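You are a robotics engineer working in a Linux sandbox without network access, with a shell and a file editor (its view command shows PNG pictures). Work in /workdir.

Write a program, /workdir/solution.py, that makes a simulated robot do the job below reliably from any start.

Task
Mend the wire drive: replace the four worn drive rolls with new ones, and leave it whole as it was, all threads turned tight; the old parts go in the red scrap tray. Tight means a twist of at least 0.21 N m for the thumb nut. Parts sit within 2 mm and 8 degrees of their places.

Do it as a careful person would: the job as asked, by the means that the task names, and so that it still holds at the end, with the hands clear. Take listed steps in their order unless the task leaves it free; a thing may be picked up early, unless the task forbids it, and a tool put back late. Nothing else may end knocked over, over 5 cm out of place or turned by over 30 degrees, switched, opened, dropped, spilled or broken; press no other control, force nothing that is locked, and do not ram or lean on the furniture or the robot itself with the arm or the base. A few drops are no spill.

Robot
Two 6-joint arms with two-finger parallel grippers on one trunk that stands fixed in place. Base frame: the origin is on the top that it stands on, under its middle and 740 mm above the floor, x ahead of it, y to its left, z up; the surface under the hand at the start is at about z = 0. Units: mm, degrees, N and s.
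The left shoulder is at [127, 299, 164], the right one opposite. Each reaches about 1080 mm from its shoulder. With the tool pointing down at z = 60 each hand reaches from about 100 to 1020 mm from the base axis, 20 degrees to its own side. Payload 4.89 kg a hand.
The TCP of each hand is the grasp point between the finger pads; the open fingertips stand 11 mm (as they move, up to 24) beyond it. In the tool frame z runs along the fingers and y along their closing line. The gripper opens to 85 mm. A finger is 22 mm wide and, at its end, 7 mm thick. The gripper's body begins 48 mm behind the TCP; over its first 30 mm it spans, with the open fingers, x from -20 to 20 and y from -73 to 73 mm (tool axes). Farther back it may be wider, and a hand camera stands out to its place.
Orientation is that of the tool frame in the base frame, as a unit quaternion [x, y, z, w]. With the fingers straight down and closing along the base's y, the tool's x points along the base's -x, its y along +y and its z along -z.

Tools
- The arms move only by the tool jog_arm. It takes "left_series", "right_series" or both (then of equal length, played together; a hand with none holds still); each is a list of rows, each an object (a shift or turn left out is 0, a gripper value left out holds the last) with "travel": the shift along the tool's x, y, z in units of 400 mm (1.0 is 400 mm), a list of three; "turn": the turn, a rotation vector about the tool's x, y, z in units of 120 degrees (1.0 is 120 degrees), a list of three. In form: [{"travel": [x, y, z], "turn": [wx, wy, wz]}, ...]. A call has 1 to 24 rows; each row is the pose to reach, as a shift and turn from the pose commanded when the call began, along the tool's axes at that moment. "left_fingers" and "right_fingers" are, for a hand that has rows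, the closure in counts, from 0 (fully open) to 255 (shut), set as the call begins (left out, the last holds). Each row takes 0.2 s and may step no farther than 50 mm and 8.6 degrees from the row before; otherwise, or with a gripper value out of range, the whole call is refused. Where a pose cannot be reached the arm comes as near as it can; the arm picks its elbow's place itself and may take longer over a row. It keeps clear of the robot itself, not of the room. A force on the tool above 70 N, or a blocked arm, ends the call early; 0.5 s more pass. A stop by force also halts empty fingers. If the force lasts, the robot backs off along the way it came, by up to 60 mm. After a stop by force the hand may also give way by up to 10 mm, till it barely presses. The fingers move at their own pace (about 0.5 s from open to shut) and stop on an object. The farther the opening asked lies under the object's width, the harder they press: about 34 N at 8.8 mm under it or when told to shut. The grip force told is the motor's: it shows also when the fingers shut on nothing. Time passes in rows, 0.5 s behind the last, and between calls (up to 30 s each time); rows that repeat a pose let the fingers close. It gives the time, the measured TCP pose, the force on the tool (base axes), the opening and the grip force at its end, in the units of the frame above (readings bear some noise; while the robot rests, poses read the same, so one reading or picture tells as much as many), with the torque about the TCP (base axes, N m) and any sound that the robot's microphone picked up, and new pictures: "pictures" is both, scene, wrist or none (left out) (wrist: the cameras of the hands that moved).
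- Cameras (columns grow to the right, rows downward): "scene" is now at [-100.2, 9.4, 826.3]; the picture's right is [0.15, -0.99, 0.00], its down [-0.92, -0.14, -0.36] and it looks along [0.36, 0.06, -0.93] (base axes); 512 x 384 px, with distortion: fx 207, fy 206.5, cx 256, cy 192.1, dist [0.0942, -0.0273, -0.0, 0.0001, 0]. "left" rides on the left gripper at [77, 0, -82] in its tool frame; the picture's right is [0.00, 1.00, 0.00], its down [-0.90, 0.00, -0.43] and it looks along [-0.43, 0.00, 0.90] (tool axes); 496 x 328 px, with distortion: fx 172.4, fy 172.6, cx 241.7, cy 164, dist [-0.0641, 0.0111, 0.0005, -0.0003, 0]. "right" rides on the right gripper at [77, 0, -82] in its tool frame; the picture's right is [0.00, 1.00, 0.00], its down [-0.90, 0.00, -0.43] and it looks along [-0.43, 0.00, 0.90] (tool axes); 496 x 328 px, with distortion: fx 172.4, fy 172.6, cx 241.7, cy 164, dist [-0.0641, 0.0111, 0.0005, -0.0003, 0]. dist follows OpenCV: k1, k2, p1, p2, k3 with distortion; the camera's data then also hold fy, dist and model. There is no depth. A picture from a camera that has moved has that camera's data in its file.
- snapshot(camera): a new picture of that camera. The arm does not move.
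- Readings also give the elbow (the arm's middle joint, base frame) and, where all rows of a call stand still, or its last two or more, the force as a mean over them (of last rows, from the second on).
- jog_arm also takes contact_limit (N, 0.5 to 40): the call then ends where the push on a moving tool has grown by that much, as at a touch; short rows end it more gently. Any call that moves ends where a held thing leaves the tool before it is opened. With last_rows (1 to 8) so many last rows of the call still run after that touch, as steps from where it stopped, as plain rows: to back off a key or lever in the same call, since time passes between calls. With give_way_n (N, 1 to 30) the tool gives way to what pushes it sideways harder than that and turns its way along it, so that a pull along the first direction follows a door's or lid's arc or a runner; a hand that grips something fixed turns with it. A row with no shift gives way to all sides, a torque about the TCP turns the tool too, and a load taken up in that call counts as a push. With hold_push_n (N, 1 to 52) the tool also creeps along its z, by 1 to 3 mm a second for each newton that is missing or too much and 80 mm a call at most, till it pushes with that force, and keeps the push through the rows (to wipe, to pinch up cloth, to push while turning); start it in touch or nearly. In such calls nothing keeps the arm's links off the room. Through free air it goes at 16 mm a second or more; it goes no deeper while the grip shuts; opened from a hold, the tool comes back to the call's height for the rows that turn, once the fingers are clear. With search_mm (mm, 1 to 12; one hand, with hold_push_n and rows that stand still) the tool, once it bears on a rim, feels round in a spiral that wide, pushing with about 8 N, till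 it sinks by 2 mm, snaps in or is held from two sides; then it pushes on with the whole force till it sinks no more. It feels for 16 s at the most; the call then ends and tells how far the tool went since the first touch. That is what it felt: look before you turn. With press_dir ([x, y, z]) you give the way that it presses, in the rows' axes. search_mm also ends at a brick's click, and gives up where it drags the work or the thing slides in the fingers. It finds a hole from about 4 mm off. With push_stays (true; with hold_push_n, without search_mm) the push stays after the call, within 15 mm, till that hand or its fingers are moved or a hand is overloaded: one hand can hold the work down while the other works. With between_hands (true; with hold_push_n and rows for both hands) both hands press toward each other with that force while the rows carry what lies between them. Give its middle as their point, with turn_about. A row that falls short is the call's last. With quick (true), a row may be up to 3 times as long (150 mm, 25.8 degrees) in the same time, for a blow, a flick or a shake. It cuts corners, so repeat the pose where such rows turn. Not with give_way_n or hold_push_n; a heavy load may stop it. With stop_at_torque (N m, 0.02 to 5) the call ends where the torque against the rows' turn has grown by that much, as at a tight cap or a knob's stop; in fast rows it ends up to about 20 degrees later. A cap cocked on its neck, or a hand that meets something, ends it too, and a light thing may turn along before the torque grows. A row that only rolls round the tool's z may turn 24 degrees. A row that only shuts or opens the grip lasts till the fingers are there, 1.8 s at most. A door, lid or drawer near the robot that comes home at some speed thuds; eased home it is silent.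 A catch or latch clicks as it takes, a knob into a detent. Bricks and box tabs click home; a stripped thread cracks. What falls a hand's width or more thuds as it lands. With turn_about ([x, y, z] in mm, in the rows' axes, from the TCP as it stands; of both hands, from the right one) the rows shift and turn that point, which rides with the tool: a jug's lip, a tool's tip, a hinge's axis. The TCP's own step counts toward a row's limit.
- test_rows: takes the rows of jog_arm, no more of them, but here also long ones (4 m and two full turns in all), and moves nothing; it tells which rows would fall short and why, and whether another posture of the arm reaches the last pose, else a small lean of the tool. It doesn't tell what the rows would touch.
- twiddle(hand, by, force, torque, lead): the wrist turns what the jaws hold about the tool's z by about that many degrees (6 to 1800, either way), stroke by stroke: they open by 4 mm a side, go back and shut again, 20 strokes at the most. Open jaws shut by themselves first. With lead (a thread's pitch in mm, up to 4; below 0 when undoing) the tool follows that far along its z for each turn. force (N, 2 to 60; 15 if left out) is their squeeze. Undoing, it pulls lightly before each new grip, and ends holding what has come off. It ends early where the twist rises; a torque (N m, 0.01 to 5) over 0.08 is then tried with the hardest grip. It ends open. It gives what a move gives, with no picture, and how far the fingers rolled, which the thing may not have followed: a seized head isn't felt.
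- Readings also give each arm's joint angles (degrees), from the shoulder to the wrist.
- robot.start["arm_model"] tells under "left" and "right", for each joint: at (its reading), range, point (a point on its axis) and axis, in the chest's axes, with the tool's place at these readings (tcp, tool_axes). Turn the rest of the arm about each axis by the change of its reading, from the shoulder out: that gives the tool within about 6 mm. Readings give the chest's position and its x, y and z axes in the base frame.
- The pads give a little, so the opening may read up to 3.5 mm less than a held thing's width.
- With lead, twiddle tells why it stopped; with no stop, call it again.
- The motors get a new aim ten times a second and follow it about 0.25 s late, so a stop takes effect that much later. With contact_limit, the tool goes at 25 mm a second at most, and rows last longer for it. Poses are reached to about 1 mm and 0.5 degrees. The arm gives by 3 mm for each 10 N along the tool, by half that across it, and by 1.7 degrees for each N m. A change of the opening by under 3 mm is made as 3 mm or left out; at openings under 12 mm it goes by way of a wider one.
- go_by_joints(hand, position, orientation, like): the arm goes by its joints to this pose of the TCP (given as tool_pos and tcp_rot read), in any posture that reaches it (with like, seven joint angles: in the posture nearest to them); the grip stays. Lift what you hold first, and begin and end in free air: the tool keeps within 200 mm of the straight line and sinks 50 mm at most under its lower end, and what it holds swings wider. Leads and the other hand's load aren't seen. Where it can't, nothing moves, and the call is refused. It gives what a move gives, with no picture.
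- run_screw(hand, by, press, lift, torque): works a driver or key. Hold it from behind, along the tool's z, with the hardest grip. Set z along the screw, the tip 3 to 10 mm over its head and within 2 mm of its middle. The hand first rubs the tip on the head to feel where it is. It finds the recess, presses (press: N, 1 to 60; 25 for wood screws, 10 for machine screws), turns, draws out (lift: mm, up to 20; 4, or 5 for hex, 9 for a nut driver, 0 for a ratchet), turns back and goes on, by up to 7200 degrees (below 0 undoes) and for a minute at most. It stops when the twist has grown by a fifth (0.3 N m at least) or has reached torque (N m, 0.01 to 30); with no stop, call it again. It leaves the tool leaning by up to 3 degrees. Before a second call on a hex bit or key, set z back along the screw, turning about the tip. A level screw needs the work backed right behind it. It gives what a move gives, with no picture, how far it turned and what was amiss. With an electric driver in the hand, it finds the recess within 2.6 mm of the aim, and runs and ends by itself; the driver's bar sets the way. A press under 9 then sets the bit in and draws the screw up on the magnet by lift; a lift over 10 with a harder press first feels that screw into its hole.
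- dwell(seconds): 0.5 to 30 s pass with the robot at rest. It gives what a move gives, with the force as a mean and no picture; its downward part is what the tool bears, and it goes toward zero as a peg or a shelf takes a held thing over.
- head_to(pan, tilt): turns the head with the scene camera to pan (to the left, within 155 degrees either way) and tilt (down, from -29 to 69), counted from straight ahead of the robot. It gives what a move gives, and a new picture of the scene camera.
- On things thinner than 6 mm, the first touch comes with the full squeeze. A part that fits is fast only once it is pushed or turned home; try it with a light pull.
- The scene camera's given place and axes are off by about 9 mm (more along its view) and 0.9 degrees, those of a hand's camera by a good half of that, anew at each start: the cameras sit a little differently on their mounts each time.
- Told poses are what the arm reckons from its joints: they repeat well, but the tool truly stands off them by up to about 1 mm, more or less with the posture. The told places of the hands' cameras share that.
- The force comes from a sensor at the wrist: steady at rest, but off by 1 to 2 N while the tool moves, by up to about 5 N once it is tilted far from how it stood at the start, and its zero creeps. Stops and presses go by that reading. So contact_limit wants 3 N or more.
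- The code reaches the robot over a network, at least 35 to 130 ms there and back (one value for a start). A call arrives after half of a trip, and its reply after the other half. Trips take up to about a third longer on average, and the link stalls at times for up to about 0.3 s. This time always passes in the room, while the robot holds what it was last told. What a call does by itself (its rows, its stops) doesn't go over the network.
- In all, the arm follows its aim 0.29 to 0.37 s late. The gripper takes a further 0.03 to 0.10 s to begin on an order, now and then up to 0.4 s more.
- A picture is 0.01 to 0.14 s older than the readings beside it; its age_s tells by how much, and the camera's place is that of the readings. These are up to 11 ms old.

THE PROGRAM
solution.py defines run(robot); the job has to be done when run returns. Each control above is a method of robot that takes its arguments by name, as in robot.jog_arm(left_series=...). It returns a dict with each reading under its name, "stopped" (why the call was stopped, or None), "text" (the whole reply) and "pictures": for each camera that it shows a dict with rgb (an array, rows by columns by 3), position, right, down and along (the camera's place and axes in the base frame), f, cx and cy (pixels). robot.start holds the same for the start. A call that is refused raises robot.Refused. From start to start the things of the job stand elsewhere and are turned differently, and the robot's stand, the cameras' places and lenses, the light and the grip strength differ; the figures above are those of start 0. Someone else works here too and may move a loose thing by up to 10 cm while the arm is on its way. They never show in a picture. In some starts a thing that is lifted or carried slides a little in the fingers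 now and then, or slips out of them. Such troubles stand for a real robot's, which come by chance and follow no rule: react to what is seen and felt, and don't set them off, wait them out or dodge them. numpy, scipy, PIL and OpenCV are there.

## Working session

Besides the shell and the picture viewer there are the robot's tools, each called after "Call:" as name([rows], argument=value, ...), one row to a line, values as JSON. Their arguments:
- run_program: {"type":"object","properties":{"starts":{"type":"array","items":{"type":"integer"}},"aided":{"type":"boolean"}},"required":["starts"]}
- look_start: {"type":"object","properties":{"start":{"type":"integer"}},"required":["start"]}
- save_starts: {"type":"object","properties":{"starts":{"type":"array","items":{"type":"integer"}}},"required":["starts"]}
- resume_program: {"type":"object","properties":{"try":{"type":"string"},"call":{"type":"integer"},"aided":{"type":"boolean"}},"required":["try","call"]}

Start 0 reads:
time: 0.0
left_tool_pos: [394.0, 452.8, 330.1]
left_tcp_rot: [0.001, 1.0, 0.0, 0.0]
left_ft_force: [0.0, 0.0, 0.0]
left_ft_torque: [0.0, 0.0, 0.0]
left_grip_width: 85.3
left_grasp_force: 0.1
left_joint angles: [-29.1, -25.6, 0.0, 112.0, 86.4, 90.0, -29.1]
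left_elbow: [-97.1, 325.1, 547.1]
right_tool_pos: [386.2, 45.1, 326.4]
right_tcp_rot: [0.0, 1.0, 0.0, 0.0]
right_ft_force: [0.0, 0.0, 0.0]
right_ft_torque: [0.0, 0.0, 0.0]
right_grip_width: 85.3
right_grasp_force: 0.1
right_joint angles: [41.3, 8.2, 0.0, 84.2, 92.4, 90.0, 41.3]
right_elbow: [101.0, -375.0, 584.8]
chest position: [0.1, 0.0, 163.9]
chest axes: [[1.0, 0.0, 0.0], [0.0, 1.0, 0.0], [0.0, 0.0, 1.0]]
head pan, tilt: [8.9, 68.7]
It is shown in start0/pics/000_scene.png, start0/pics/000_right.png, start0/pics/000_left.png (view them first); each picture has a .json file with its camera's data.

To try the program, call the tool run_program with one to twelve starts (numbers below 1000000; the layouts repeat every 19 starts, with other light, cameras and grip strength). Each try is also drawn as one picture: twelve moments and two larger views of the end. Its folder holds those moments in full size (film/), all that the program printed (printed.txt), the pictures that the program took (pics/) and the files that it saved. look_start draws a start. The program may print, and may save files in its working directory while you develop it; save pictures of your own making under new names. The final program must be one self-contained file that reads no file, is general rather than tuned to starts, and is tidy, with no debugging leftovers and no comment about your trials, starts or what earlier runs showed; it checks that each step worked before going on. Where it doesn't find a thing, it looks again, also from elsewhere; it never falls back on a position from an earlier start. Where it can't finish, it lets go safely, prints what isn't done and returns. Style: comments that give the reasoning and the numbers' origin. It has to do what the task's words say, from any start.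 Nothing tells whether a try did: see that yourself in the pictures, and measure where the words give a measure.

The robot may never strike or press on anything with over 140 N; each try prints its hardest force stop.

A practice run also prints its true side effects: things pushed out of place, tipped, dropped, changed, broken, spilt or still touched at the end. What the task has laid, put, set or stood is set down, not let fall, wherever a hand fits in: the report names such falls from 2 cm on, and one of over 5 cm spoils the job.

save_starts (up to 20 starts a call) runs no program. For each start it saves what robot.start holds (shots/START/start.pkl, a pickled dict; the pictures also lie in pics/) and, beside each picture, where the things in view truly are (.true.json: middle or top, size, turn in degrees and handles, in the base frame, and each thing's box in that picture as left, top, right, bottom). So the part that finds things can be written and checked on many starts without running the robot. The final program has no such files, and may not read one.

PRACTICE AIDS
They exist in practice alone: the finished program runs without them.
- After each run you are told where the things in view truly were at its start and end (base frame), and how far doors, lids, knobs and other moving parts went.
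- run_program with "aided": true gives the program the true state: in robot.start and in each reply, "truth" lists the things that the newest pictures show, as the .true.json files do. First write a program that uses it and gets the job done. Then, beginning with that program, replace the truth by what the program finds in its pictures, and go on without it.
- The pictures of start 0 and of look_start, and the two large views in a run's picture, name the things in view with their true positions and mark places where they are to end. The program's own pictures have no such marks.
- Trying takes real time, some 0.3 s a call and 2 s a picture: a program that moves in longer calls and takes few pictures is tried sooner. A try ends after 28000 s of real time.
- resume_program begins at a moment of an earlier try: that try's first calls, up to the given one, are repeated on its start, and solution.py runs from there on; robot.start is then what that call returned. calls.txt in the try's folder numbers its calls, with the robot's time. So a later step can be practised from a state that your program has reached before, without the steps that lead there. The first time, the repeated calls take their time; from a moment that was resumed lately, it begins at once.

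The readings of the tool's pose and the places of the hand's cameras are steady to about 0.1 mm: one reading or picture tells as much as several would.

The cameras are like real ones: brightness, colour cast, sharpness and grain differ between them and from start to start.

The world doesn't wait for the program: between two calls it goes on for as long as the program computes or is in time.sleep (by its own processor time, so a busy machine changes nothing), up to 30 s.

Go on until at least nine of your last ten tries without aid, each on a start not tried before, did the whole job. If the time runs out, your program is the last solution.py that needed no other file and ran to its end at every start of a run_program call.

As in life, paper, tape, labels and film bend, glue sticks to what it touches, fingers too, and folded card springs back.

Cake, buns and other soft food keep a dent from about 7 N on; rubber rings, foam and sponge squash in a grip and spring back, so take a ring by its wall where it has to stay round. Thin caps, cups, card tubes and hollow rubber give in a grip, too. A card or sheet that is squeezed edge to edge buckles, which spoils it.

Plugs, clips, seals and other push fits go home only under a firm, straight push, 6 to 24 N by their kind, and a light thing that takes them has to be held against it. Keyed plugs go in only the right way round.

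```bash
cd /workdir; ls -laR . | head -50; for f in start0/pics/*.json; do echo $f; cat $f; echo; done; nproc; free -g; python3 -V
```

```text
.:
total 16
drwxr-xr-x  4 agent agent 4096 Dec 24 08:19 .
drwxr-xr-x 22 root  root  4096 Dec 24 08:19 ..
drwxr-xr-x  2 agent agent 4096 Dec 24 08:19 pics
drwxr-xr-x  3 agent agent 4096 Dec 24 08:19 start0

./pics:
total 8
drwxr-xr-x 2 agent agent 4096 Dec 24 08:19 .
drwxr-xr-x 4 agent agent 4096 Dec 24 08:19 ..

./start0:
total 12
drwxr-xr-x 3 agent agent 4096 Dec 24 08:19 .
drwxr-xr-x 4 agent agent 4096 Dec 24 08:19 ..
drwxr-xr-x 2 agent agent 4096 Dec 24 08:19 pics

./start0/pics:
total 712
drwxr-xr-x 2 agent agent   4096 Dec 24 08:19 .
drwxr-xr-x 3 agent agent   4096 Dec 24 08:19 ..
-rw-r--r-- 1 agent agent    272 Jan  1  1970 000_left.json
-rw-r--r-- 1 agent agent 211331 Jan  1  1970 000_left.png
-rw-r--r-- 1 agent agent    271 Jan  1  1970 000_right.json
-rw-r--r-- 1 agent agent 224691 Jan  1  1970 000_right.png
-rw-r--r-- 1 agent agent    268 Jan  1  1970 000_scene.json
-rw-r--r-- 1 agent agent 269042 Jan  1  1970 000_scene.png
start0/pics/000_left.json
{"position": [317.2, 453.3, 410.8], "right": [0.0004, 1.0, -0.0011], "down": [0.9027, 0.0001, 0.4302], "along": [0.4302, -0.0011, -0.9027], "f": 172.4, "cx": 241.7, "cy": 164.0, "fy": 172.6, "dist": [-0.0641, 0.0111, 0.0005, -0.0003, 0], "model": "radial", "age_s": 0.045}
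start0/pics/000_right.json
{"position": [309.2, 45.2, 407.6], "right": [-0.0007, 1.0, -0.0018], "down": [0.9022, 0.0015, 0.4314], "along": [0.4314, -0.0013, -0.9022], "f": 172.4, "cx": 241.7, "cy": 164.0, "fy": 172.6, "dist": [-0.0641, 0.0111, 0.0005, -0.0003, 0], "model": "radial", "age_s": 0.04}
start0/pics/000_scene.json
{"position": [-100.2, 9.4, 826.3], "right": [0.155, -0.9879, 0.0], "down": [-0.9207, -0.1445, -0.3627], "along": [0.3583, 0.0562, -0.9319], "f": 207.0, "cx": 256.0, "cy": 192.1, "fy": 206.5, "dist": [0.0942, -0.0273, -0.0, 0.0001, 0], "model": "radial", "age_s": 0.02}
2
               total        used        free      shared  buff/cache   available
Mem:               3           0           3           0           0           3
Swap:              0           0           0
Python 3.13.15
```

View /workdir/start0/pics/000_scene.png

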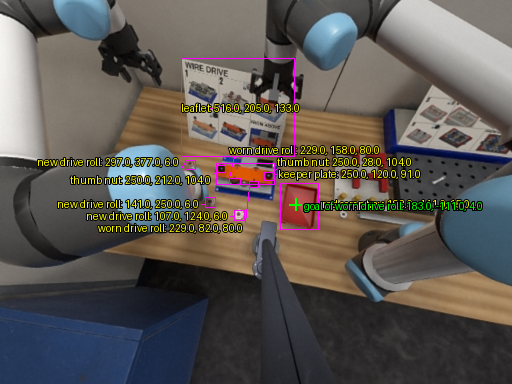

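View /workdir/start0/pics/000_right.png

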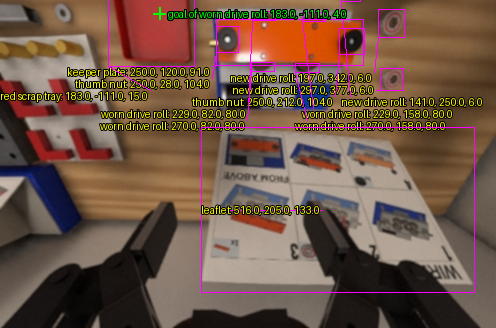

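View /workdir/start0/pics/000_left.png

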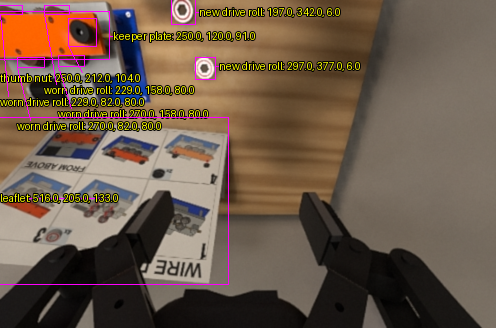

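Call:
save_starts(starts=[0,1,2,3,4,5,6,7,8,9,10,11,12,13,14,15,16,17,18])

```text
shots/0: start.pkl, pics/000_scene.true.json, pics/000_right.true.json, pics/000_left.true.json
shots/1: start.pkl, pics/000_scene.true.json, pics/000_right.true.json, pics/000_left.true.json
shots/2: start.pkl, pics/000_scene.true.json, pics/000_right.true.json, pics/000_left.true.json
shots/3: start.pkl, pics/000_scene.true.json, pics/000_right.true.json, pics/000_left.true.json
shots/4: start.pkl, pics/000_scene.true.json, pics/000_right.true.json, pics/000_left.true.json
shots/5: start.pkl, pics/000_scene.true.json, pics/000_right.true.json, pics/000_left.true.json
shots/6: start.pkl, pics/000_scene.true.json, pics/000_right.true.json, pics/000_left.true.json
shots/7: start.pkl, pics/000_scene.true.json, pics/000_right.true.json, pics/000_left.true.json
shots/8: start.pkl, pics/000_scene.true.json, pics/000_right.true.json, pics/000_left.true.json
shots/9: start.pkl, pics/000_scene.true.json, pics/000_right.true.json, pics/000_left.true.json
shots/10: start.pkl, pics/000_scene.true.json, pics/000_right.true.json, pics/000_left.true.json
shots/11: start.pkl, pics/000_scene.true.json, pics/000_right.true.json, pics/000_left.true.json
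shots/12: start.pkl, pics/000_scene.true.json, pics/000_right.true.json, pics/000_left.true.json
shots/13: start.pkl, pics/000_scene.true.json, pics/000_right.true.json, pics/000_left.true.json
shots/14: start.pkl, pics/000_scene.true.json, pics/000_right.true.json, pics/000_left.true.json
shots/15: start.pkl, pics/000_scene.true.json, pics/000_right.true.json, pics/000_left.true.json
shots/16: start.pkl, pics/000_scene.true.json, pics/000_right.true.json, pics/000_left.true.json
shots/17: start.pkl, pics/000_scene.true.json, pics/000_right.true.json, pics/000_left.true.json
shots/18: start.pkl, pics/000_scene.true.json, pics/000_right.true.json, pics/000_left.true.json
```

```bash
cd /workdir; ls shots/0 shots/0/pics; cat shots/0/pics/000_scene.true.json; echo; python3 -c "
import pickle
d=pickle.load(open('shots/0/start.pkl','rb'))
for k,v in d.items():
    if k=='pictures':
        for c,p in v.items(): print(c,{a:(b if a!='rgb' else b.shape) for a,b in p.items()})
    else: print(k,':',v)
"
```

```text
shots/0:
pics
start.pkl

shots/0/pics:
000_left.json
000_left.png
000_left.true.json
000_right.json
000_right.png
000_right.true.json
000_scene.json
000_scene.png
000_scene.true.json
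{"time_s": 0.0, "things": [{"name": "new drive roll", "centre": [197.0, 342.0, 6.0], "size": [40.0, 40.0, 12.0], "yaw": -4.0, "tilt": 0, "foot_top_z": [0.0, 12.0]}, {"name": "new drive roll", "centre": [107.0, 124.0, 6.0], "size": [40.0, 40.0, 12.0], "yaw": -97.0, "tilt": 0, "foot_top_z": [0.0, 12.0], "box": [234, 210, 244, 220]}, {"name": "new drive roll", "centre": [297.0, 377.0, 6.0], "size": [40.0, 40.0, 12.0], "yaw": -66.0, "tilt": 0, "foot_top_z": [0.0, 12.0], "box": [185, 160, 195, 169]}, {"name": "new drive roll", "centre": [141.0, 250.0, 6.0], "size": [40.0, 40.0, 12.0], "yaw": -27.0, "tilt": 0, "foot_top_z": [0.0, 12.0], "box": [205, 197, 215, 207]}, {"name": "keeper plate", "centre": [250.0, 120.0, 91.0], "size": [216.0, 56.0, 8.0], "yaw": -90.0, "tilt": 0, "foot_top_z": [87.0, 95.0], "box": [216, 163, 274, 184]}, {"name": "thumb nut", "centre": [250.0, 212.0, 104.0], "size": [30.0, 30.0, 18.0], "yaw": -90.0, "tilt": 0, "foot_top_z": [95.0, 113.0], "box": [217, 165, 225, 172]}, {"name": "thumb nut", "centre": [250.0, 28.0, 104.0], "size": [30.0, 30.0, 18.0], "yaw": -90.0, "tilt": 0, "foot_top_z": [95.0, 113.0], "box": [264, 172, 273, 180]}, {"name": "worn drive roll", "centre": [229.0, 158.0, 80.0], "size": [40.0, 40.0, 12.0], "yaw": -90.0, "tilt": 0, "foot_top_z": [74.0, 86.0], "box": [229, 178, 240, 184]}, {"name": "worn drive roll", "centre": [229.0, 82.0, 80.0], "size": [40.0, 40.0, 12.0], "yaw": -90.0, "tilt": 0, "foot_top_z": [74.0, 86.0], "box": [249, 181, 258, 187]}, {"name": "worn drive roll", "centre": [270.0, 158.0, 80.0], "size": [40.0, 40.0, 12.0], "yaw": -90.0, "tilt": 0, "foot_top_z": [74.0, 86.0]}, {"name": "worn drive roll", "centre": [270.0, 82.0, 80.0], "size": [40.0, 40.0, 12.0], "yaw": -90.0, "tilt": 0, "foot_top_z": [74.0, 86.0]}, {"name":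 "red scrap tray", "top": [183.0, -111.0, 4.0], "size": [124.0, 164.0], "yaw": -93.0}, {"name": "leaflet", "centre": [516.0, 205.0, 133.0], "size": [420.0, 193.0, 265.0], "yaw": -95.0, "tilt": 0, "foot_top_z": [0.0, 265.0], "box": [181, 58, 294, 156]}, {"name": "red scrap tray", "centre": [183.0, -111.0, 15.0], "size": [130.0, 170.0, 30.0], "yaw": -93.0, "tilt": 0, "foot_top_z": [0.0, 30.0], "box": [280, 183, 318, 229]}]}
stopped : None
text : time: 0.0
left_tool_pos: [394.0, 452.8, 330.1]
left_tcp_rot: [0.001, 1.0, 0.0, 0.0]
left_ft_force: [0.0, 0.0, 0.0]
left_ft_torque: [0.0, 0.0, 0.0]
left_grip_width: 85.3
left_grasp_force: 0.1
left_joint angles: [-29.1, -25.6, 0.0, 112.0, 86.4, 90.0, -29.1]
left_elbow: [-97.1, 325.1, 547.1]
right_tool_pos: [386.2, 45.1, 326.4]
right_tcp_rot: [0.0, 1.0, 0.0, 0.0]
right_ft_force: [0.0, 0.0, 0.0]
right_ft_torque: [0.0, 0.0, 0.0]
right_grip_width: 85.3
right_grasp_force: 0.1
right_joint angles: [41.3, 8.2, 0.0, 84.2, 92.4, 90.0, 41.3]
right_elbow: [101.0, -375.0, 584.8]
chest position: [0.1, 0.0, 163.9]
chest axes: [[1.0, 0.0, 0.0], [0.0, 1.0, 0.0], [0.0, 0.0, 1.0]]
head pan, tilt: [8.9, 68.7]
time : 0.0
left_tool_pos : [394.0, 452.8, 330.1]
left_tcp_rot : [0.001, 1.0, 0.0, 0.0]
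left_ft_force : [0.0, 0.0, 0.0]
left_ft_torque : [0.0, 0.0, 0.0]
left_grip_width : 85.3
left_grasp_force : 0.1
left_joint angles : [-29.1, -25.6, 0.0, 112.0, 86.4, 90.0, -29.1]
left_elbow : [-97.1, 325.1, 547.1]
right_tool_pos : [386.2, 45.1, 326.4]
right_tcp_rot : [0.0, 1.0, 0.0, 0.0]
right_ft_force : [0.0, 0.0, 0.0]
right_ft_torque : [0.0, 0.0, 0.0]
right_grip_width : 85.3
right_grasp_force : 0.1
right_joint angles : [41.3, 8.2, 0.0, 84.2, 92.4, 90.0, 41.3]
right_elbow : [101.0, -375.0, 584.8]
chest position : [0.1, 0.0, 163.9]
chest axes : [[1.0, 0.0, 0.0], [0.0, 1.0, 0.0], [0.0, 0.0, 1.0]]
head pan, tilt : [8.9, 68.7]
scene {'position': array([-100.2,    9.4,  826.3]), 'right': array([ 0.155 , -0.9879,  0.    ]), 'down': array([-0.9207, -0.1445, -0.3627]), 'along': array([ 0.3583,  0.0562, -0.9319]), 'f': 207.0, 'cx': 256.0, 'cy': 192.1, 'fy': 206.5, 'dist': array([ 0.0942, -0.0273, -0.    ,  0.0001,  0.    ]), 'model': 'radial', 'age_s': 0.02, 'rgb': (384, 512, 3)}
right {'position': array([309.2,  45.2, 407.6]), 'right': array([-7.0e-04,  1.0e+00, -1.8e-03]), 'down': array([0.9022, 0.0015, 0.4314]), 'along': array([ 0.4314, -0.0013, -0.9022]), 'f': 172.4, 'cx': 241.7, 'cy': 164.0, 'fy': 172.6, 'dist': array([-0.0641,  0.0111,  0.0005, -0.0003,  0.    ]), 'model': 'radial', 'age_s': 0.04, 'rgb': (328, 496, 3)}
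left {'position': array([317.2, 453.3, 410.8]), 'right': array([ 4.0e-04,  1.0e+00, -1.1e-03]), 'down': array([9.027e-01, 1.000e-04, 4.302e-01]), 'along': array([ 0.4302, -0.0011, -0.9027]), 'f': 172.4, 'cx': 241.7, 'cy': 164.0, 'fy': 172.6, 'dist': array([-0.0641,  0.0111,  0.0005, -0.0003,  0.    ]), 'model': 'radial', 'age_s': 0.045, 'rgb': (328, 496, 3)}
arm_model : {'left': {'at': [-29.07, -25.55, 0.0, 111.96, 86.39, 90.03, -29.13], 'range': [[-170.0, 170.0], [-95.0, 112.0], [0.0, 0.0], [2.0, 164.0], [-66.0, 273.0], [-170.0, 170.0], [-175.0, 175.0]], 'point': [[60.0, 420.0, 0.0], [127.1, 299.4, 0.0], [127.1, 299.4, 0.0], [-96.8, 324.8, 383.5], [245.1, 514.9, 408.0], [306.8, 403.9, 408.0], [394.2, 452.5, 308.0]], 'axis': [[0.0, 0.0, -1.0], [-0.4859, 0.874, 0.0], [0.0, 0.0, 0.0], [-0.4859, 0.874, 0.0], [0.4859, -0.874, 0.0], [0.874, 0.4859, -0.0003], [0.0005, -0.0004, 1.0]], 'slides': [False, False, False, False, False, False, False], 'tcp': [394.1, 452.6, 165.9], 'tool_axes': [[-1.0, 0.0011, 0.0005], [0.0011, 1.0, 0.0004], [-0.0005, 0.0004, -1.0]]}, 'right': {'at': [41.31, 8.15, 0.0, 84.24, 92.41, 90.02, 41.33], 'range': [[-170.0, 170.0], [-95.0, 112.0], [0.0, 0.0], [2.0, 164.0], [-66.0, 273.0], [-170.0, 170.0], [-175.0, 175.0]], 'point': [[60.0, -420.0, 0.0], [-31.1, -316.3, 0.0], [-31.1, -316.3, 0.0], [100.6, -375.0, 420.7], [394.8, -116.4, 404.4], [311.0, -21.0, 404.4], [386.2, 45.0, 304.4]], 'axis': [[0.0, 0.0, 1.0], [-0.6601, 0.7512, 0.0], [0.0, 0.0, 0.0], [-0.6601, 0.7512, 0.0], [0.6601, -0.7512, 0.0], [-0.7512, -0.6601, -0.0002], [0.0004, -0.0001, -1.0]], 'slides': [False, False, False, False, False, False, False], 'tcp': [386.2, 45.0, 162.4], 'tool_axes': [[-1.0, 0.0003, -0.0004], [0.0003, 1.0, -0.0001], [0.0004, -0.0001, -1.0]]}}
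```

```bash
cd /workdir; cat > summ.py <<'E'
import pickle,json,sys
for s in map(int,sys.argv[1:]):
    d=pickle.load(open(f'shots/{s}/start.pkl','rb'))
    T={}
    for c in ['scene','left','right']:
        for t in json.load(open(f'shots/{s}/pics/000_{c}.true.json'))['things']:
            if 'centre' in t: T[(t['name'],tuple(t['centre']))]=t
    print('==',s,'L',d['left_tool_pos'],'R',d['right_tool_pos'],d['head pan, tilt'],d['chest position'], d['pictures']['left']['f'], d['pictures']['scene']['f'],d['pictures']['left']['rgb'].shape)
    for (n,c),t in sorted(T.items()):
        if n!='worn drive roll': print('  ',n,c,t['size'],t['yaw'])
    print('   worn',[c for (n,c) in T if n=='worn drive roll'])
E
python3 summ.py $(seq 0 18)
```

```text
== 0 L [394.0, 452.8, 330.1] R [386.2, 45.1, 326.4] [8.9, 68.7] [0.1, 0.0, 163.9] 172.4 207.0 (328, 496, 3)
   keeper plate (250.0, 120.0, 91.0) [216.0, 56.0, 8.0] -90.0
   leaflet (516.0, 205.0, 133.0) [420.0, 193.0, 265.0] -95.0
   new drive roll (107.0, 124.0, 6.0) [40.0, 40.0, 12.0] -97.0
   new drive roll (141.0, 250.0, 6.0) [40.0, 40.0, 12.0] -27.0
   new drive roll (197.0, 342.0, 6.0) [40.0, 40.0, 12.0] -4.0
   new drive roll (297.0, 377.0, 6.0) [40.0, 40.0, 12.0] -66.0
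   red scrap tray (183.0, -111.0, 15.0) [130.0, 170.0, 30.0] -93.0
   thumb nut (250.0, 28.0, 104.0) [30.0, 30.0, 18.0] -90.0
   thumb nut (250.0, 212.0, 104.0) [30.0, 30.0, 18.0] -90.0
   worn [(229.0, 158.0, 80.0), (229.0, 82.0, 80.0), (270.0, 158.0, 80.0), (270.0, 82.0, 80.0)]
== 1 L [536.1, 567.7, 379.9] R [387.7, -20.8, 371.4] [9.9, 67.0] [0.1, 0.2, 163.9] 172.4 193.5 (328, 496, 3)
   keeper plate (250.0, 70.0, 91.0) [216.0, 56.0, 8.0] -90.0
   leaflet (553.0, 18.0, 133.0) [420.0, 193.0, 265.0] -98.0
   new drive roll (108.0, 80.0, 6.0) [40.0, 40.0, 12.0] 176.0
   new drive roll (197.0, 337.0, 6.0) [40.0, 40.0, 12.0] 61.0
   new drive roll (275.0, 242.0, 6.0) [40.0, 40.0, 12.0] 112.0
   new drive roll (370.0, 340.0, 6.0) [40.0, 40.0, 12.0] 108.0
   red scrap tray (199.0, -157.0, 15.0) [130.0, 170.0, 30.0] -56.0
   thumb nut (250.0, -22.0, 104.0) [30.0, 30.0, 18.0] -90.0
   thumb nut (250.0, 162.0, 104.0) [30.0, 30.0, 18.0] -90.0
   worn [(229.0, 108.0, 80.0), (229.0, 32.0, 80.0), (270.0, 108.0, 80.0), (270.0, 32.0, 80.0)]
== 2 L [474.5, 420.5, 316.1] R [463.2, -103.1, 392.7] [17.4, 56.1] [0.1, -0.1, 164.1] 172.4 228.8 (328, 496, 3)
   keeper plate (300.0, 70.0, 91.0) [216.0, 56.0, 8.0] -90.0
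   leaflet (563.0, 4.0, 133.0) [420.0, 193.0, 265.0] -85.0
   new drive roll (179.0, 159.0, 6.0) [40.0, 40.0, 12.0] 89.0
   new drive roll (198.0, 262.0, 6.0) [40.0, 40.0, 12.0] -127.0
   new drive roll (287.0, 304.0, 6.0) [40.0, 40.0, 12.0] -165.0
   new drive roll (450.0, 327.0, 6.0) [40.0, 40.0, 12.0] 68.0
   red scrap tray (307.0, -184.0, 15.0) [130.0, 170.0, 30.0] -109.0
   thumb nut (300.0, -22.0, 104.0) [30.0, 30.0, 18.0] -90.0
   thumb nut (300.0, 162.0, 104.0) [30.0, 30.0, 18.0] -90.0
   worn [(279.0, 108.0, 80.0), (279.0, 32.0, 80.0), (320.0, 108.0, 80.0), (320.0, 32.0, 80.0)]
== 3 L [570.8, 410.2, 350.8] R [555.0, -81.9, 369.3] [4.6, 66.5] [0.1, -0.2, 163.9] 172.4 247.0 (328, 496, 3)
   corner block (482.0, -355.0, 22.0) [74.0, 74.0, 36.0] -90.0
   keeper plate (300.0, 70.0, 91.0) [216.0, 56.0, 8.0] -90.0
   leaflet (563.0, 123.0, 133.0) [420.0, 193.0, 265.0] -79.0
   new drive roll (119.0, 151.0, 6.0) [40.0, 40.0, 12.0] -176.0
   new drive roll (161.0, 69.0, 6.0) [40.0, 40.0, 12.0] -85.0
   new drive roll (321.0, 291.0, 6.0) [40.0, 40.0, 12.0] 99.0
   new drive roll (387.0, 348.0, 6.0) [40.0, 40.0, 12.0] -67.0
   thumb nut (300.0, -22.0, 104.0) [30.0, 30.0, 18.0] -90.0
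   thumb nut (300.0, 162.0, 104.0) [30.0, 30.0, 18.0] -90.0
   worn [(279.0, 108.0, 80.0), (279.0, 32.0, 80.0), (320.0, 108.0, 80.0), (320.0, 32.0, 80.0)]
== 4 L [544.2, 135.7, 296.3] R [606.5, -317.9, 317.1] [-5.1, 66.1] [-0.1, 0.0, 163.8] 172.4 248.9 (328, 496, 3)
   corner block (377.0, -455.0, 22.0) [74.0, 74.0, 36.0] -90.0
   corner block (482.0, -560.0, 22.0) [74.0, 74.0, 36.0] -90.0
   corner block (482.0, -455.0, 22.0) [74.0, 74.0, 36.0] -90.0
   keeper plate (300.0, -30.0, 91.0) [216.0, 56.0, 8.0] -90.0
   leaflet (584.0, -109.0, 133.0) [420.0, 193.0, 265.0] -92.0
   new drive roll (135.0, -14.0, 6.0) [40.0, 40.0, 12.0] 65.0
   new drive roll (147.0, 252.0, 6.0) [40.0, 40.0, 12.0] -21.0
   new drive roll (197.0, -86.0, 6.0) [40.0, 40.0, 12.0] 125.0
   new drive roll (285.0, 220.0, 6.0) [40.0, 40.0, 12.0] 169.0
   red scrap tray (341.0, -280.0, 15.0) [130.0, 170.0, 30.0] -76.0
   stop pin (290.0, -424.0, 30.0) [24.0, 24.0, 52.0] 90.0
   thumb nut (300.0, -122.0, 104.0) [30.0, 30.0, 18.0] -90.0
   thumb nut (300.0, 62.0, 104.0) [30.0, 30.0, 18.0] -90.0
   worn [(279.0, 8.0, 80.0), (280.0, -68.0, 80.0)]
== 5 L [461.6, 110.7, 366.6] R [627.1, -405.5, 347.4] [0.7, 64.8] [0.1, -0.1, 164.2] 172.4 254.2 (328, 496, 3)
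   corner block (377.0, -455.0, 22.0) [74.0, 74.0, 36.0] -90.0
   corner block (482.0, -560.0, 22.0) [74.0, 74.0, 36.0] -90.0
   corner block (482.0, -455.0, 22.0) [74.0, 74.0, 36.0] -90.0
   keeper plate (300.0, -30.0, 91.0) [216.0, 56.0, 8.0] -90.0
   leaflet (577.0, -139.0, 133.0) [420.0, 193.0, 265.0] -93.0
   new drive roll (156.0, 224.0, 6.0) [40.0, 40.0, 12.0] -99.0
   new drive roll (178.0, 82.0, 6.0) [40.0, 40.0, 12.0] 82.0
   new drive roll (215.0, -38.0, 6.0) [40.0, 40.0, 12.0] -71.0
   new drive roll (403.0, 153.0, 6.0) [40.0, 40.0, 12.0] 111.0
   thumb nut (300.0, -122.0, 104.0) [30.0, 30.0, 18.0] -90.0
   thumb nut (300.0, 62.0, 104.0) [30.0, 30.0, 18.0] -90.0
   worn [(279.0, 8.0, 80.0), (279.0, -68.0, 80.0), (320.0, 8.0, 80.0), (320.0, -68.0, 80.0)]
== 6 L [429.0, 562.4, 322.8] R [388.4, -11.8, 380.5] [13.5, 63.0] [0.1, -0.1, 164.0] 172.4 226.9 (328, 496, 3)
   keeper plate (300.0, 120.0, 91.0) [216.0, 56.0, 8.0] -90.0
   leaflet (528.0, 110.0, 133.0) [420.0, 193.0, 265.0] -87.0
   new drive roll (129.0, 166.0, 6.0) [40.0, 40.0, 12.0] -122.0
   new drive roll (296.0, 447.0, 6.0) [40.0, 40.0, 12.0] 170.0
   new drive roll (335.0, 303.0, 6.0) [40.0, 40.0, 12.0] -90.0
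   new drive roll (490.0, 385.0, 6.0) [40.0, 40.0, 12.0] -150.0
   red scrap tray (254.0, -97.0, 15.0) [130.0, 170.0, 30.0] -78.0
   stop pin (290.0, -274.0, 30.0) [24.0, 24.0, 52.0] 90.0
   thumb nut (300.0, 28.0, 104.0) [30.0, 30.0, 18.0] -90.0
   thumb nut (300.0, 212.0, 104.0) [30.0, 30.0, 18.0] -90.0
   worn [(279.0, 158.0, 80.0), (279.0, 82.0, 80.0), (320.0, 158.0, 80.0), (320.0, 82.0, 80.0)]
== 7 L [546.7, 126.6, 290.3] R [515.3, -222.1, 366.3] [-14.0, 67.0] [-0.1, -0.1, 163.8] 172.4 225.4 (328, 496, 3)
   corner block (377.0, -455.0, 22.0) [74.0, 74.0, 36.0] -90.0
   corner block (482.0, -455.0, 22.0) [74.0, 74.0, 36.0] -90.0
   keeper plate (300.0, -30.0, 91.0) [216.0, 56.0, 8.0] -90.0
   leaflet (599.0, -71.0, 133.0) [420.0, 193.0, 265.0] -94.0
   new drive roll (107.0, 39.0, 6.0) [40.0, 40.0, 12.0] -125.0
   new drive roll (329.0, 203.0, 6.0) [40.0, 40.0, 12.0] -1.0
   new drive roll (436.0, 142.0, 6.0) [40.0, 40.0, 12.0] 179.0
   new drive roll (446.0, 71.0, 6.0) [40.0, 40.0, 12.0] -146.0
   red scrap tray (311.0, -261.0, 15.0) [130.0, 170.0, 30.0] -116.0
   thumb nut (300.0, -122.0, 104.0) [30.0, 30.0, 18.0] -90.0
   thumb nut (300.0, 62.0, 104.0) [30.0, 30.0, 18.0] -90.0
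   worn [(279.0, 8.0, 80.0), (279.0, -68.0, 80.0), (320.0, 8.0, 80.0), (320.0, -68.0, 80.0)]
== 8 L [498.9, 384.1, 289.2] R [388.2, -2.3, 352.4] [8.1, 61.0] [-0.0, 0.1, 164.0] 172.4 247.4 (328, 496, 3)
   keeper plate (300.0, 120.0, 91.0) [216.0, 56.0, 8.0] -90.0
   leaflet (571.0, 0.0, 133.0) [420.0, 193.0, 265.0] -94.0
   new drive roll (146.0, 151.0, 6.0) [40.0, 40.0, 12.0] -98.0
   new drive roll (185.0, 72.0, 6.0) [40.0, 40.0, 12.0] 50.0
   new drive roll (384.0, 301.0, 6.0) [40.0, 40.0, 12.0] -105.0
   new drive roll (385.0, 386.0, 6.0) [40.0, 40.0, 12.0] -116.0
   red scrap tray (302.0, -94.0, 15.0) [130.0, 170.0, 30.0] -98.0
   stop pin (290.0, -274.0, 30.0) [24.0, 24.0, 52.0] 90.0
   thumb nut (300.0, 28.0, 104.0) [30.0, 30.0, 18.0] -90.0
   thumb nut (300.0, 212.0, 104.0) [30.0, 30.0, 18.0] -90.0
   worn [(279.0, 158.0, 80.0), (279.0, 82.0, 80.0), (320.0, 158.0, 80.0), (320.0, 82.0, 80.0)]
== 9 L [468.6, 625.8, 310.8] R [473.6, 39.8, 386.7] [18.5, 64.3] [-0.1, -0.1, 164.0] 172.4 228.1 (328, 496, 3)
   keeper plate (250.0, 120.0, 91.0) [216.0, 56.0, 8.0] -90.0
   leaflet (534.0, 115.0, 133.0) [420.0, 193.0, 265.0] -89.0
   new drive roll (145.0, 124.0, 6.0) [40.0, 40.0, 12.0] 68.0
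   new drive roll (153.0, 317.0, 6.0) [40.0, 40.0, 12.0] -37.0
   new drive roll (326.0, 294.0, 6.0) [40.0, 40.0, 12.0] -159.0
   new drive roll (335.0, 403.0, 6.0) [40.0, 40.0, 12.0] 26.0
   red scrap tray (318.0, -131.0, 15.0) [130.0, 170.0, 30.0] -88.0
   thumb nut (250.0, 28.0, 104.0) [30.0, 30.0, 18.0] -90.0
   thumb nut (250.0, 212.0, 104.0) [30.0, 30.0, 18.0] -90.0
   worn [(229.0, 158.0, 80.0), (229.0, 82.0, 80.0), (270.0, 158.0, 80.0), (270.0, 82.0, 80.0)]
== 10 L [452.1, 332.6, 380.1] R [555.7, -76.8, 347.4] [6.2, 65.8] [0.2, 0.1, 164.0] 172.4 218.4 (328, 496, 3)
   corner block (482.0, -355.0, 22.0) [74.0, 74.0, 36.0] -90.0
   keeper plate (300.0, 70.0, 91.0) [216.0, 56.0, 8.0] -90.0
   leaflet (615.0, 118.0, 133.0) [420.0, 193.0, 265.0] -93.0
   new drive roll (96.0, 251.0, 6.0) [40.0, 40.0, 12.0] -46.0
   new drive roll (199.0, 80.0, 6.0) [40.0, 40.0, 12.0] -41.0
   new drive roll (323.0, 367.0, 6.0) [40.0, 40.0, 12.0] 45.0
   new drive roll (462.0, 157.0, 6.0) [40.0, 40.0, 12.0] -119.0
   red scrap tray (282.0, -153.0, 15.0) [130.0, 170.0, 30.0] -82.0
   thumb nut (300.0, -22.0, 104.0) [30.0, 30.0, 18.0] -90.0
   thumb nut (300.0, 162.0, 104.0) [30.0, 30.0, 18.0] -90.0
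   worn [(279.0, 108.0, 80.0), (279.0, 32.0, 80.0), (320.0, 108.0, 80.0), (320.0, 32.0, 80.0)]
== 11 L [611.4, 185.2, 313.7] R [497.4, -259.4, 382.8] [-11.3, 60.6] [0.0, -0.0, 164.0] 172.4 185.0 (328, 496, 3)
   corner block (377.0, -455.0, 22.0) [74.0, 74.0, 36.0] -90.0
   corner block (482.0, -455.0, 22.0) [74.0, 74.0, 36.0] -90.0
   keeper plate (300.0, -30.0, 91.0) [216.0, 56.0, 8.0] -90.0
   leaflet (590.0, -93.0, 133.0) [420.0, 193.0, 265.0] -97.0
   new drive roll (148.0, 234.0, 6.0) [40.0, 40.0, 12.0] -163.0
   new drive roll (165.0, 7.0, 6.0) [40.0, 40.0, 12.0] -178.0
   new drive roll (280.0, 196.0, 6.0) [40.0, 40.0, 12.0] -97.0
   new drive roll (374.0, 197.0, 6.0) [40.0, 40.0, 12.0] 115.0
   stop pin (290.0, -424.0, 30.0) [24.0, 24.0, 52.0] 90.0
   thumb nut (300.0, -122.0, 104.0) [30.0, 30.0, 18.0] -90.0
   thumb nut (300.0, 62.0, 104.0) [30.0, 30.0, 18.0] -90.0
   worn [(279.0, 8.0, 80.0), (279.0, -68.0, 80.0), (320.0, 8.0, 80.0), (320.0, -68.0, 80.0)]
== 12 L [585.0, 485.2, 319.0] R [387.9, -23.9, 372.0] [8.3, 66.8] [-0.2, -0.1, 164.2] 172.4 241.7 (328, 496, 3)
   keeper plate (250.0, 70.0, 91.0) [216.0, 56.0, 8.0] -90.0
   leaflet (547.0, 177.0, 133.0) [420.0, 193.0, 265.0] -98.0
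   new drive roll (114.0, 82.0, 6.0) [40.0, 40.0, 12.0] -23.0
   new drive roll (195.0, 337.0, 6.0) [40.0, 40.0, 12.0] 30.0
   new drive roll (292.0, 282.0, 6.0) [40.0, 40.0, 12.0] 80.0
   new drive roll (370.0, 318.0, 6.0) [40.0, 40.0, 12.0] -104.0
   red scrap tray (204.0, -170.0, 15.0) [130.0, 170.0, 30.0] -100.0
   thumb nut (250.0, -22.0, 104.0) [30.0, 30.0, 18.0] -90.0
   thumb nut (250.0, 162.0, 104.0) [30.0, 30.0, 18.0] -90.0
   worn [(229.0, 108.0, 80.0), (229.0, 32.0, 80.0), (270.0, 108.0, 80.0), (270.0, 32.0, 80.0)]
== 13 L [408.1, 617.5, 387.0] R [473.5, 39.4, 386.7] [9.8, 65.2] [-0.0, 0.2, 164.1] 172.4 204.3 (328, 496, 3)
   keeper plate (250.0, 120.0, 91.0) [216.0, 56.0, 8.0] -90.0
   leaflet (561.0, 245.0, 133.0) [420.0, 193.0, 265.0] -94.0
   new drive roll (104.0, 298.0, 6.0) [40.0, 40.0, 12.0] 170.0
   new drive roll (122.0, 219.0, 6.0) [40.0, 40.0, 12.0] -159.0
   new drive roll (213.0, 310.0, 6.0) [40.0, 40.0, 12.0] -86.0
   new drive roll (230.0, 413.0, 6.0) [40.0, 40.0, 12.0] -149.0
   thumb nut (250.0, 28.0, 104.0) [30.0, 30.0, 18.0] -90.0
   thumb nut (250.0, 212.0, 104.0) [30.0, 30.0, 18.0] -90.0
   worn [(229.0, 158.0, 80.0), (229.0, 82.0, 80.0), (270.0, 158.0, 80.0), (270.0, 82.0, 80.0)]
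== 14 L [516.3, 474.0, 329.1] R [555.1, -82.2, 313.4] [-2.8, 65.8] [0.1, 0.1, 164.1] 172.4 197.7 (328, 496, 3)
   corner block (377.0, -355.0, 22.0) [74.0, 74.0, 36.0] -90.0
   corner block (482.0, -355.0, 22.0) [74.0, 74.0, 36.0] -90.0
   keeper plate (300.0, 70.0, 91.0) [216.0, 56.0, 8.0] -90.0
   leaflet (627.0, 3.0, 133.0) [420.0, 193.0, 265.0] -88.0
   new drive roll (147.0, 232.0, 6.0) [40.0, 40.0, 12.0] -168.0
   new drive roll (386.0, 301.0, 6.0) [40.0, 40.0, 12.0] 144.0
   new drive roll (499.0, 265.0, 6.0) [40.0, 40.0, 12.0] -46.0
   red scrap tray (260.0, -192.0, 15.0) [130.0, 170.0, 30.0] -74.0
   thumb nut (300.0, -22.0, 104.0) [30.0, 30.0, 18.0] -90.0
   thumb nut (300.0, 162.0, 104.0) [30.0, 30.0, 18.0] -90.0
   worn [(279.0, 108.0, 80.0), (279.0, 32.0, 80.0), (320.0, 108.0, 80.0), (320.0, 32.0, 80.0)]
== 15 L [546.0, 130.3, 361.2] R [620.7, -401.2, 320.0] [-9.9, 64.1] [0.0, 0.0, 163.9] 172.4 211.4 (328, 496, 3)
   corner block (377.0, -455.0, 22.0) [74.0, 74.0, 36.0] -90.0
   corner block (482.0, -560.0, 22.0) [74.0, 74.0, 36.0] -90.0
   corner block (482.0, -455.0, 22.0) [74.0, 74.0, 36.0] -90.0
   keeper plate (300.0, -30.0, 91.0) [216.0, 56.0, 8.0] -90.0
   leaflet (603.0, -71.0, 133.0) [420.0, 193.0, 265.0] -89.0
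   new drive roll (142.0, -62.0, 6.0) [40.0, 40.0, 12.0] -96.0
   new drive roll (350.0, 142.0, 6.0) [40.0, 40.0, 12.0] 151.0
   new drive roll (388.0, 251.0, 6.0) [40.0, 40.0, 12.0] 163.0
   new drive roll (514.0, 221.0, 6.0) [40.0, 40.0, 12.0] -81.0
   thumb nut (300.0, -122.0, 104.0) [30.0, 30.0, 18.0] -90.0
   thumb nut (300.0, 62.0, 104.0) [30.0, 30.0, 18.0] -90.0
   worn [(279.0, 8.0, 80.0), (279.0, -68.0, 80.0), (320.0, 8.0, 80.0), (320.0, -68.0, 80.0)]
== 16 L [461.3, 318.5, 370.3] R [619.2, -230.3, 320.3] [10.8, 67.4] [0.0, 0.0, 164.2] 172.4 240.3 (328, 496, 3)
   corner block (377.0, -405.0, 22.0) [74.0, 74.0, 36.0] -90.0
   corner block (482.0, -510.0, 22.0) [74.0, 74.0, 36.0] -90.0
   corner block (482.0, -405.0, 22.0) [74.0, 74.0, 36.0] -90.0
   keeper plate (300.0, 20.0, 91.0) [216.0, 56.0, 8.0] -90.0
   leaflet (604.0, 28.0, 133.0) [420.0, 193.0, 265.0] -91.0
   new drive roll (192.0, 241.0, 6.0) [40.0, 40.0, 12.0] -36.0
   new drive roll (271.0, 245.0, 6.0) [40.0, 40.0, 12.0] -165.0
   new drive roll (382.0, 210.0, 6.0) [40.0, 40.0, 12.0] 175.0
   new drive roll (435.0, 352.0, 6.0) [40.0, 40.0, 12.0] -33.0
   thumb nut (300.0, -72.0, 104.0) [30.0, 30.0, 18.0] -90.0
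   thumb nut (300.0, 112.0, 104.0) [30.0, 30.0, 18.0] -90.0
   worn [(279.0, 58.0, 80.0), (279.0, -18.0, 80.0), (320.0, 58.0, 80.0), (320.0, -18.0, 80.0)]
== 17 L [527.9, 189.7, 349.3] R [494.9, -264.5, 349.6] [-18.4, 61.7] [0.0, -0.1, 163.9] 172.4 210.7 (328, 496, 3)
   corner block (377.0, -455.0, 22.0) [74.0, 74.0, 36.0] -90.0
   corner block (482.0, -455.0, 22.0) [74.0, 74.0, 36.0] -90.0
   keeper plate (300.0, -30.0, 91.0) [216.0, 56.0, 8.0] -90.0
   leaflet (589.0, -114.0, 133.0) [420.0, 193.0, 265.0] -86.0
   new drive roll (110.0, 14.0, 6.0) [40.0, 40.0, 12.0] -163.0
   new drive roll (308.0, 158.0, 6.0) [40.0, 40.0, 12.0] -27.0
   new drive roll (418.0, 165.0, 6.0) [40.0, 40.0, 12.0] 56.0
   new drive roll (428.0, 247.0, 6.0) [40.0, 40.0, 12.0] 103.0
   stop pin (290.0, -424.0, 30.0) [24.0, 24.0, 52.0] 90.0
   thumb nut (300.0, -122.0, 104.0) [30.0, 30.0, 18.0] -90.0
   thumb nut (300.0, 62.0, 104.0) [30.0, 30.0, 18.0] -90.0
   worn [(279.0, 8.0, 80.0), (279.0, -68.0, 80.0), (320.0, 8.0, 80.0), (320.0, -68.0, 80.0)]
== 18 L [546.8, 126.1, 345.8] R [554.9, -347.0, 308.2] [-5.8, 63.0] [0.1, 0.1, 164.0] 172.4 248.5 (328, 496, 3)
   corner block (327.0, -610.0, 22.0) [74.0, 74.0, 36.0] -90.0
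   corner block (327.0, -505.0, 22.0) [74.0, 74.0, 36.0] -90.0
   corner block (432.0, -610.0, 22.0) [74.0, 74.0, 36.0] -90.0
   corner block (432.0, -505.0, 22.0) [74.0, 74.0, 36.0] -90.0
   keeper plate (250.0, -80.0, 91.0) [216.0, 56.0, 8.0] -90.0
   leaflet (547.0, -111.0, 133.0) [420.0, 193.0, 265.0] -90.0
   new drive roll (142.0, 169.0, 6.0) [40.0, 40.0, 12.0] -30.0
   new drive roll (251.0, 187.0, 6.0) [40.0, 40.0, 12.0] -16.0
   new drive roll (293.0, 262.0, 6.0) [40.0, 40.0, 12.0] -63.0
   new drive roll (402.0, 180.0, 6.0) [40.0, 40.0, 12.0] 146.0
   red scrap tray (260.0, -326.0, 15.0) [130.0, 170.0, 30.0] -113.0
   thumb nut (250.0, -172.0, 104.0) [30.0, 30.0, 18.0] -90.0
   thumb nut (250.0, 12.0, 104.0) [30.0, 30.0, 18.0] -90.0
   worn [(230.0, -42.0, 80.0), (230.0, -118.0, 80.0)]
```

```bash
cd /workdir; mkdir -p v; python3 -c "
import pickle,numpy as np
from PIL import Image
ims=[pickle.load(open(f'shots/{s}/start.pkl','rb'))['pictures']['scene']['rgb'] for s in range(12)]
Image.fromarray(np.vstack([np.hstack(ims[i*3:i*3+3]) for i in range(4)])).save('v/a.png')
"
```

```text
(no output)
```

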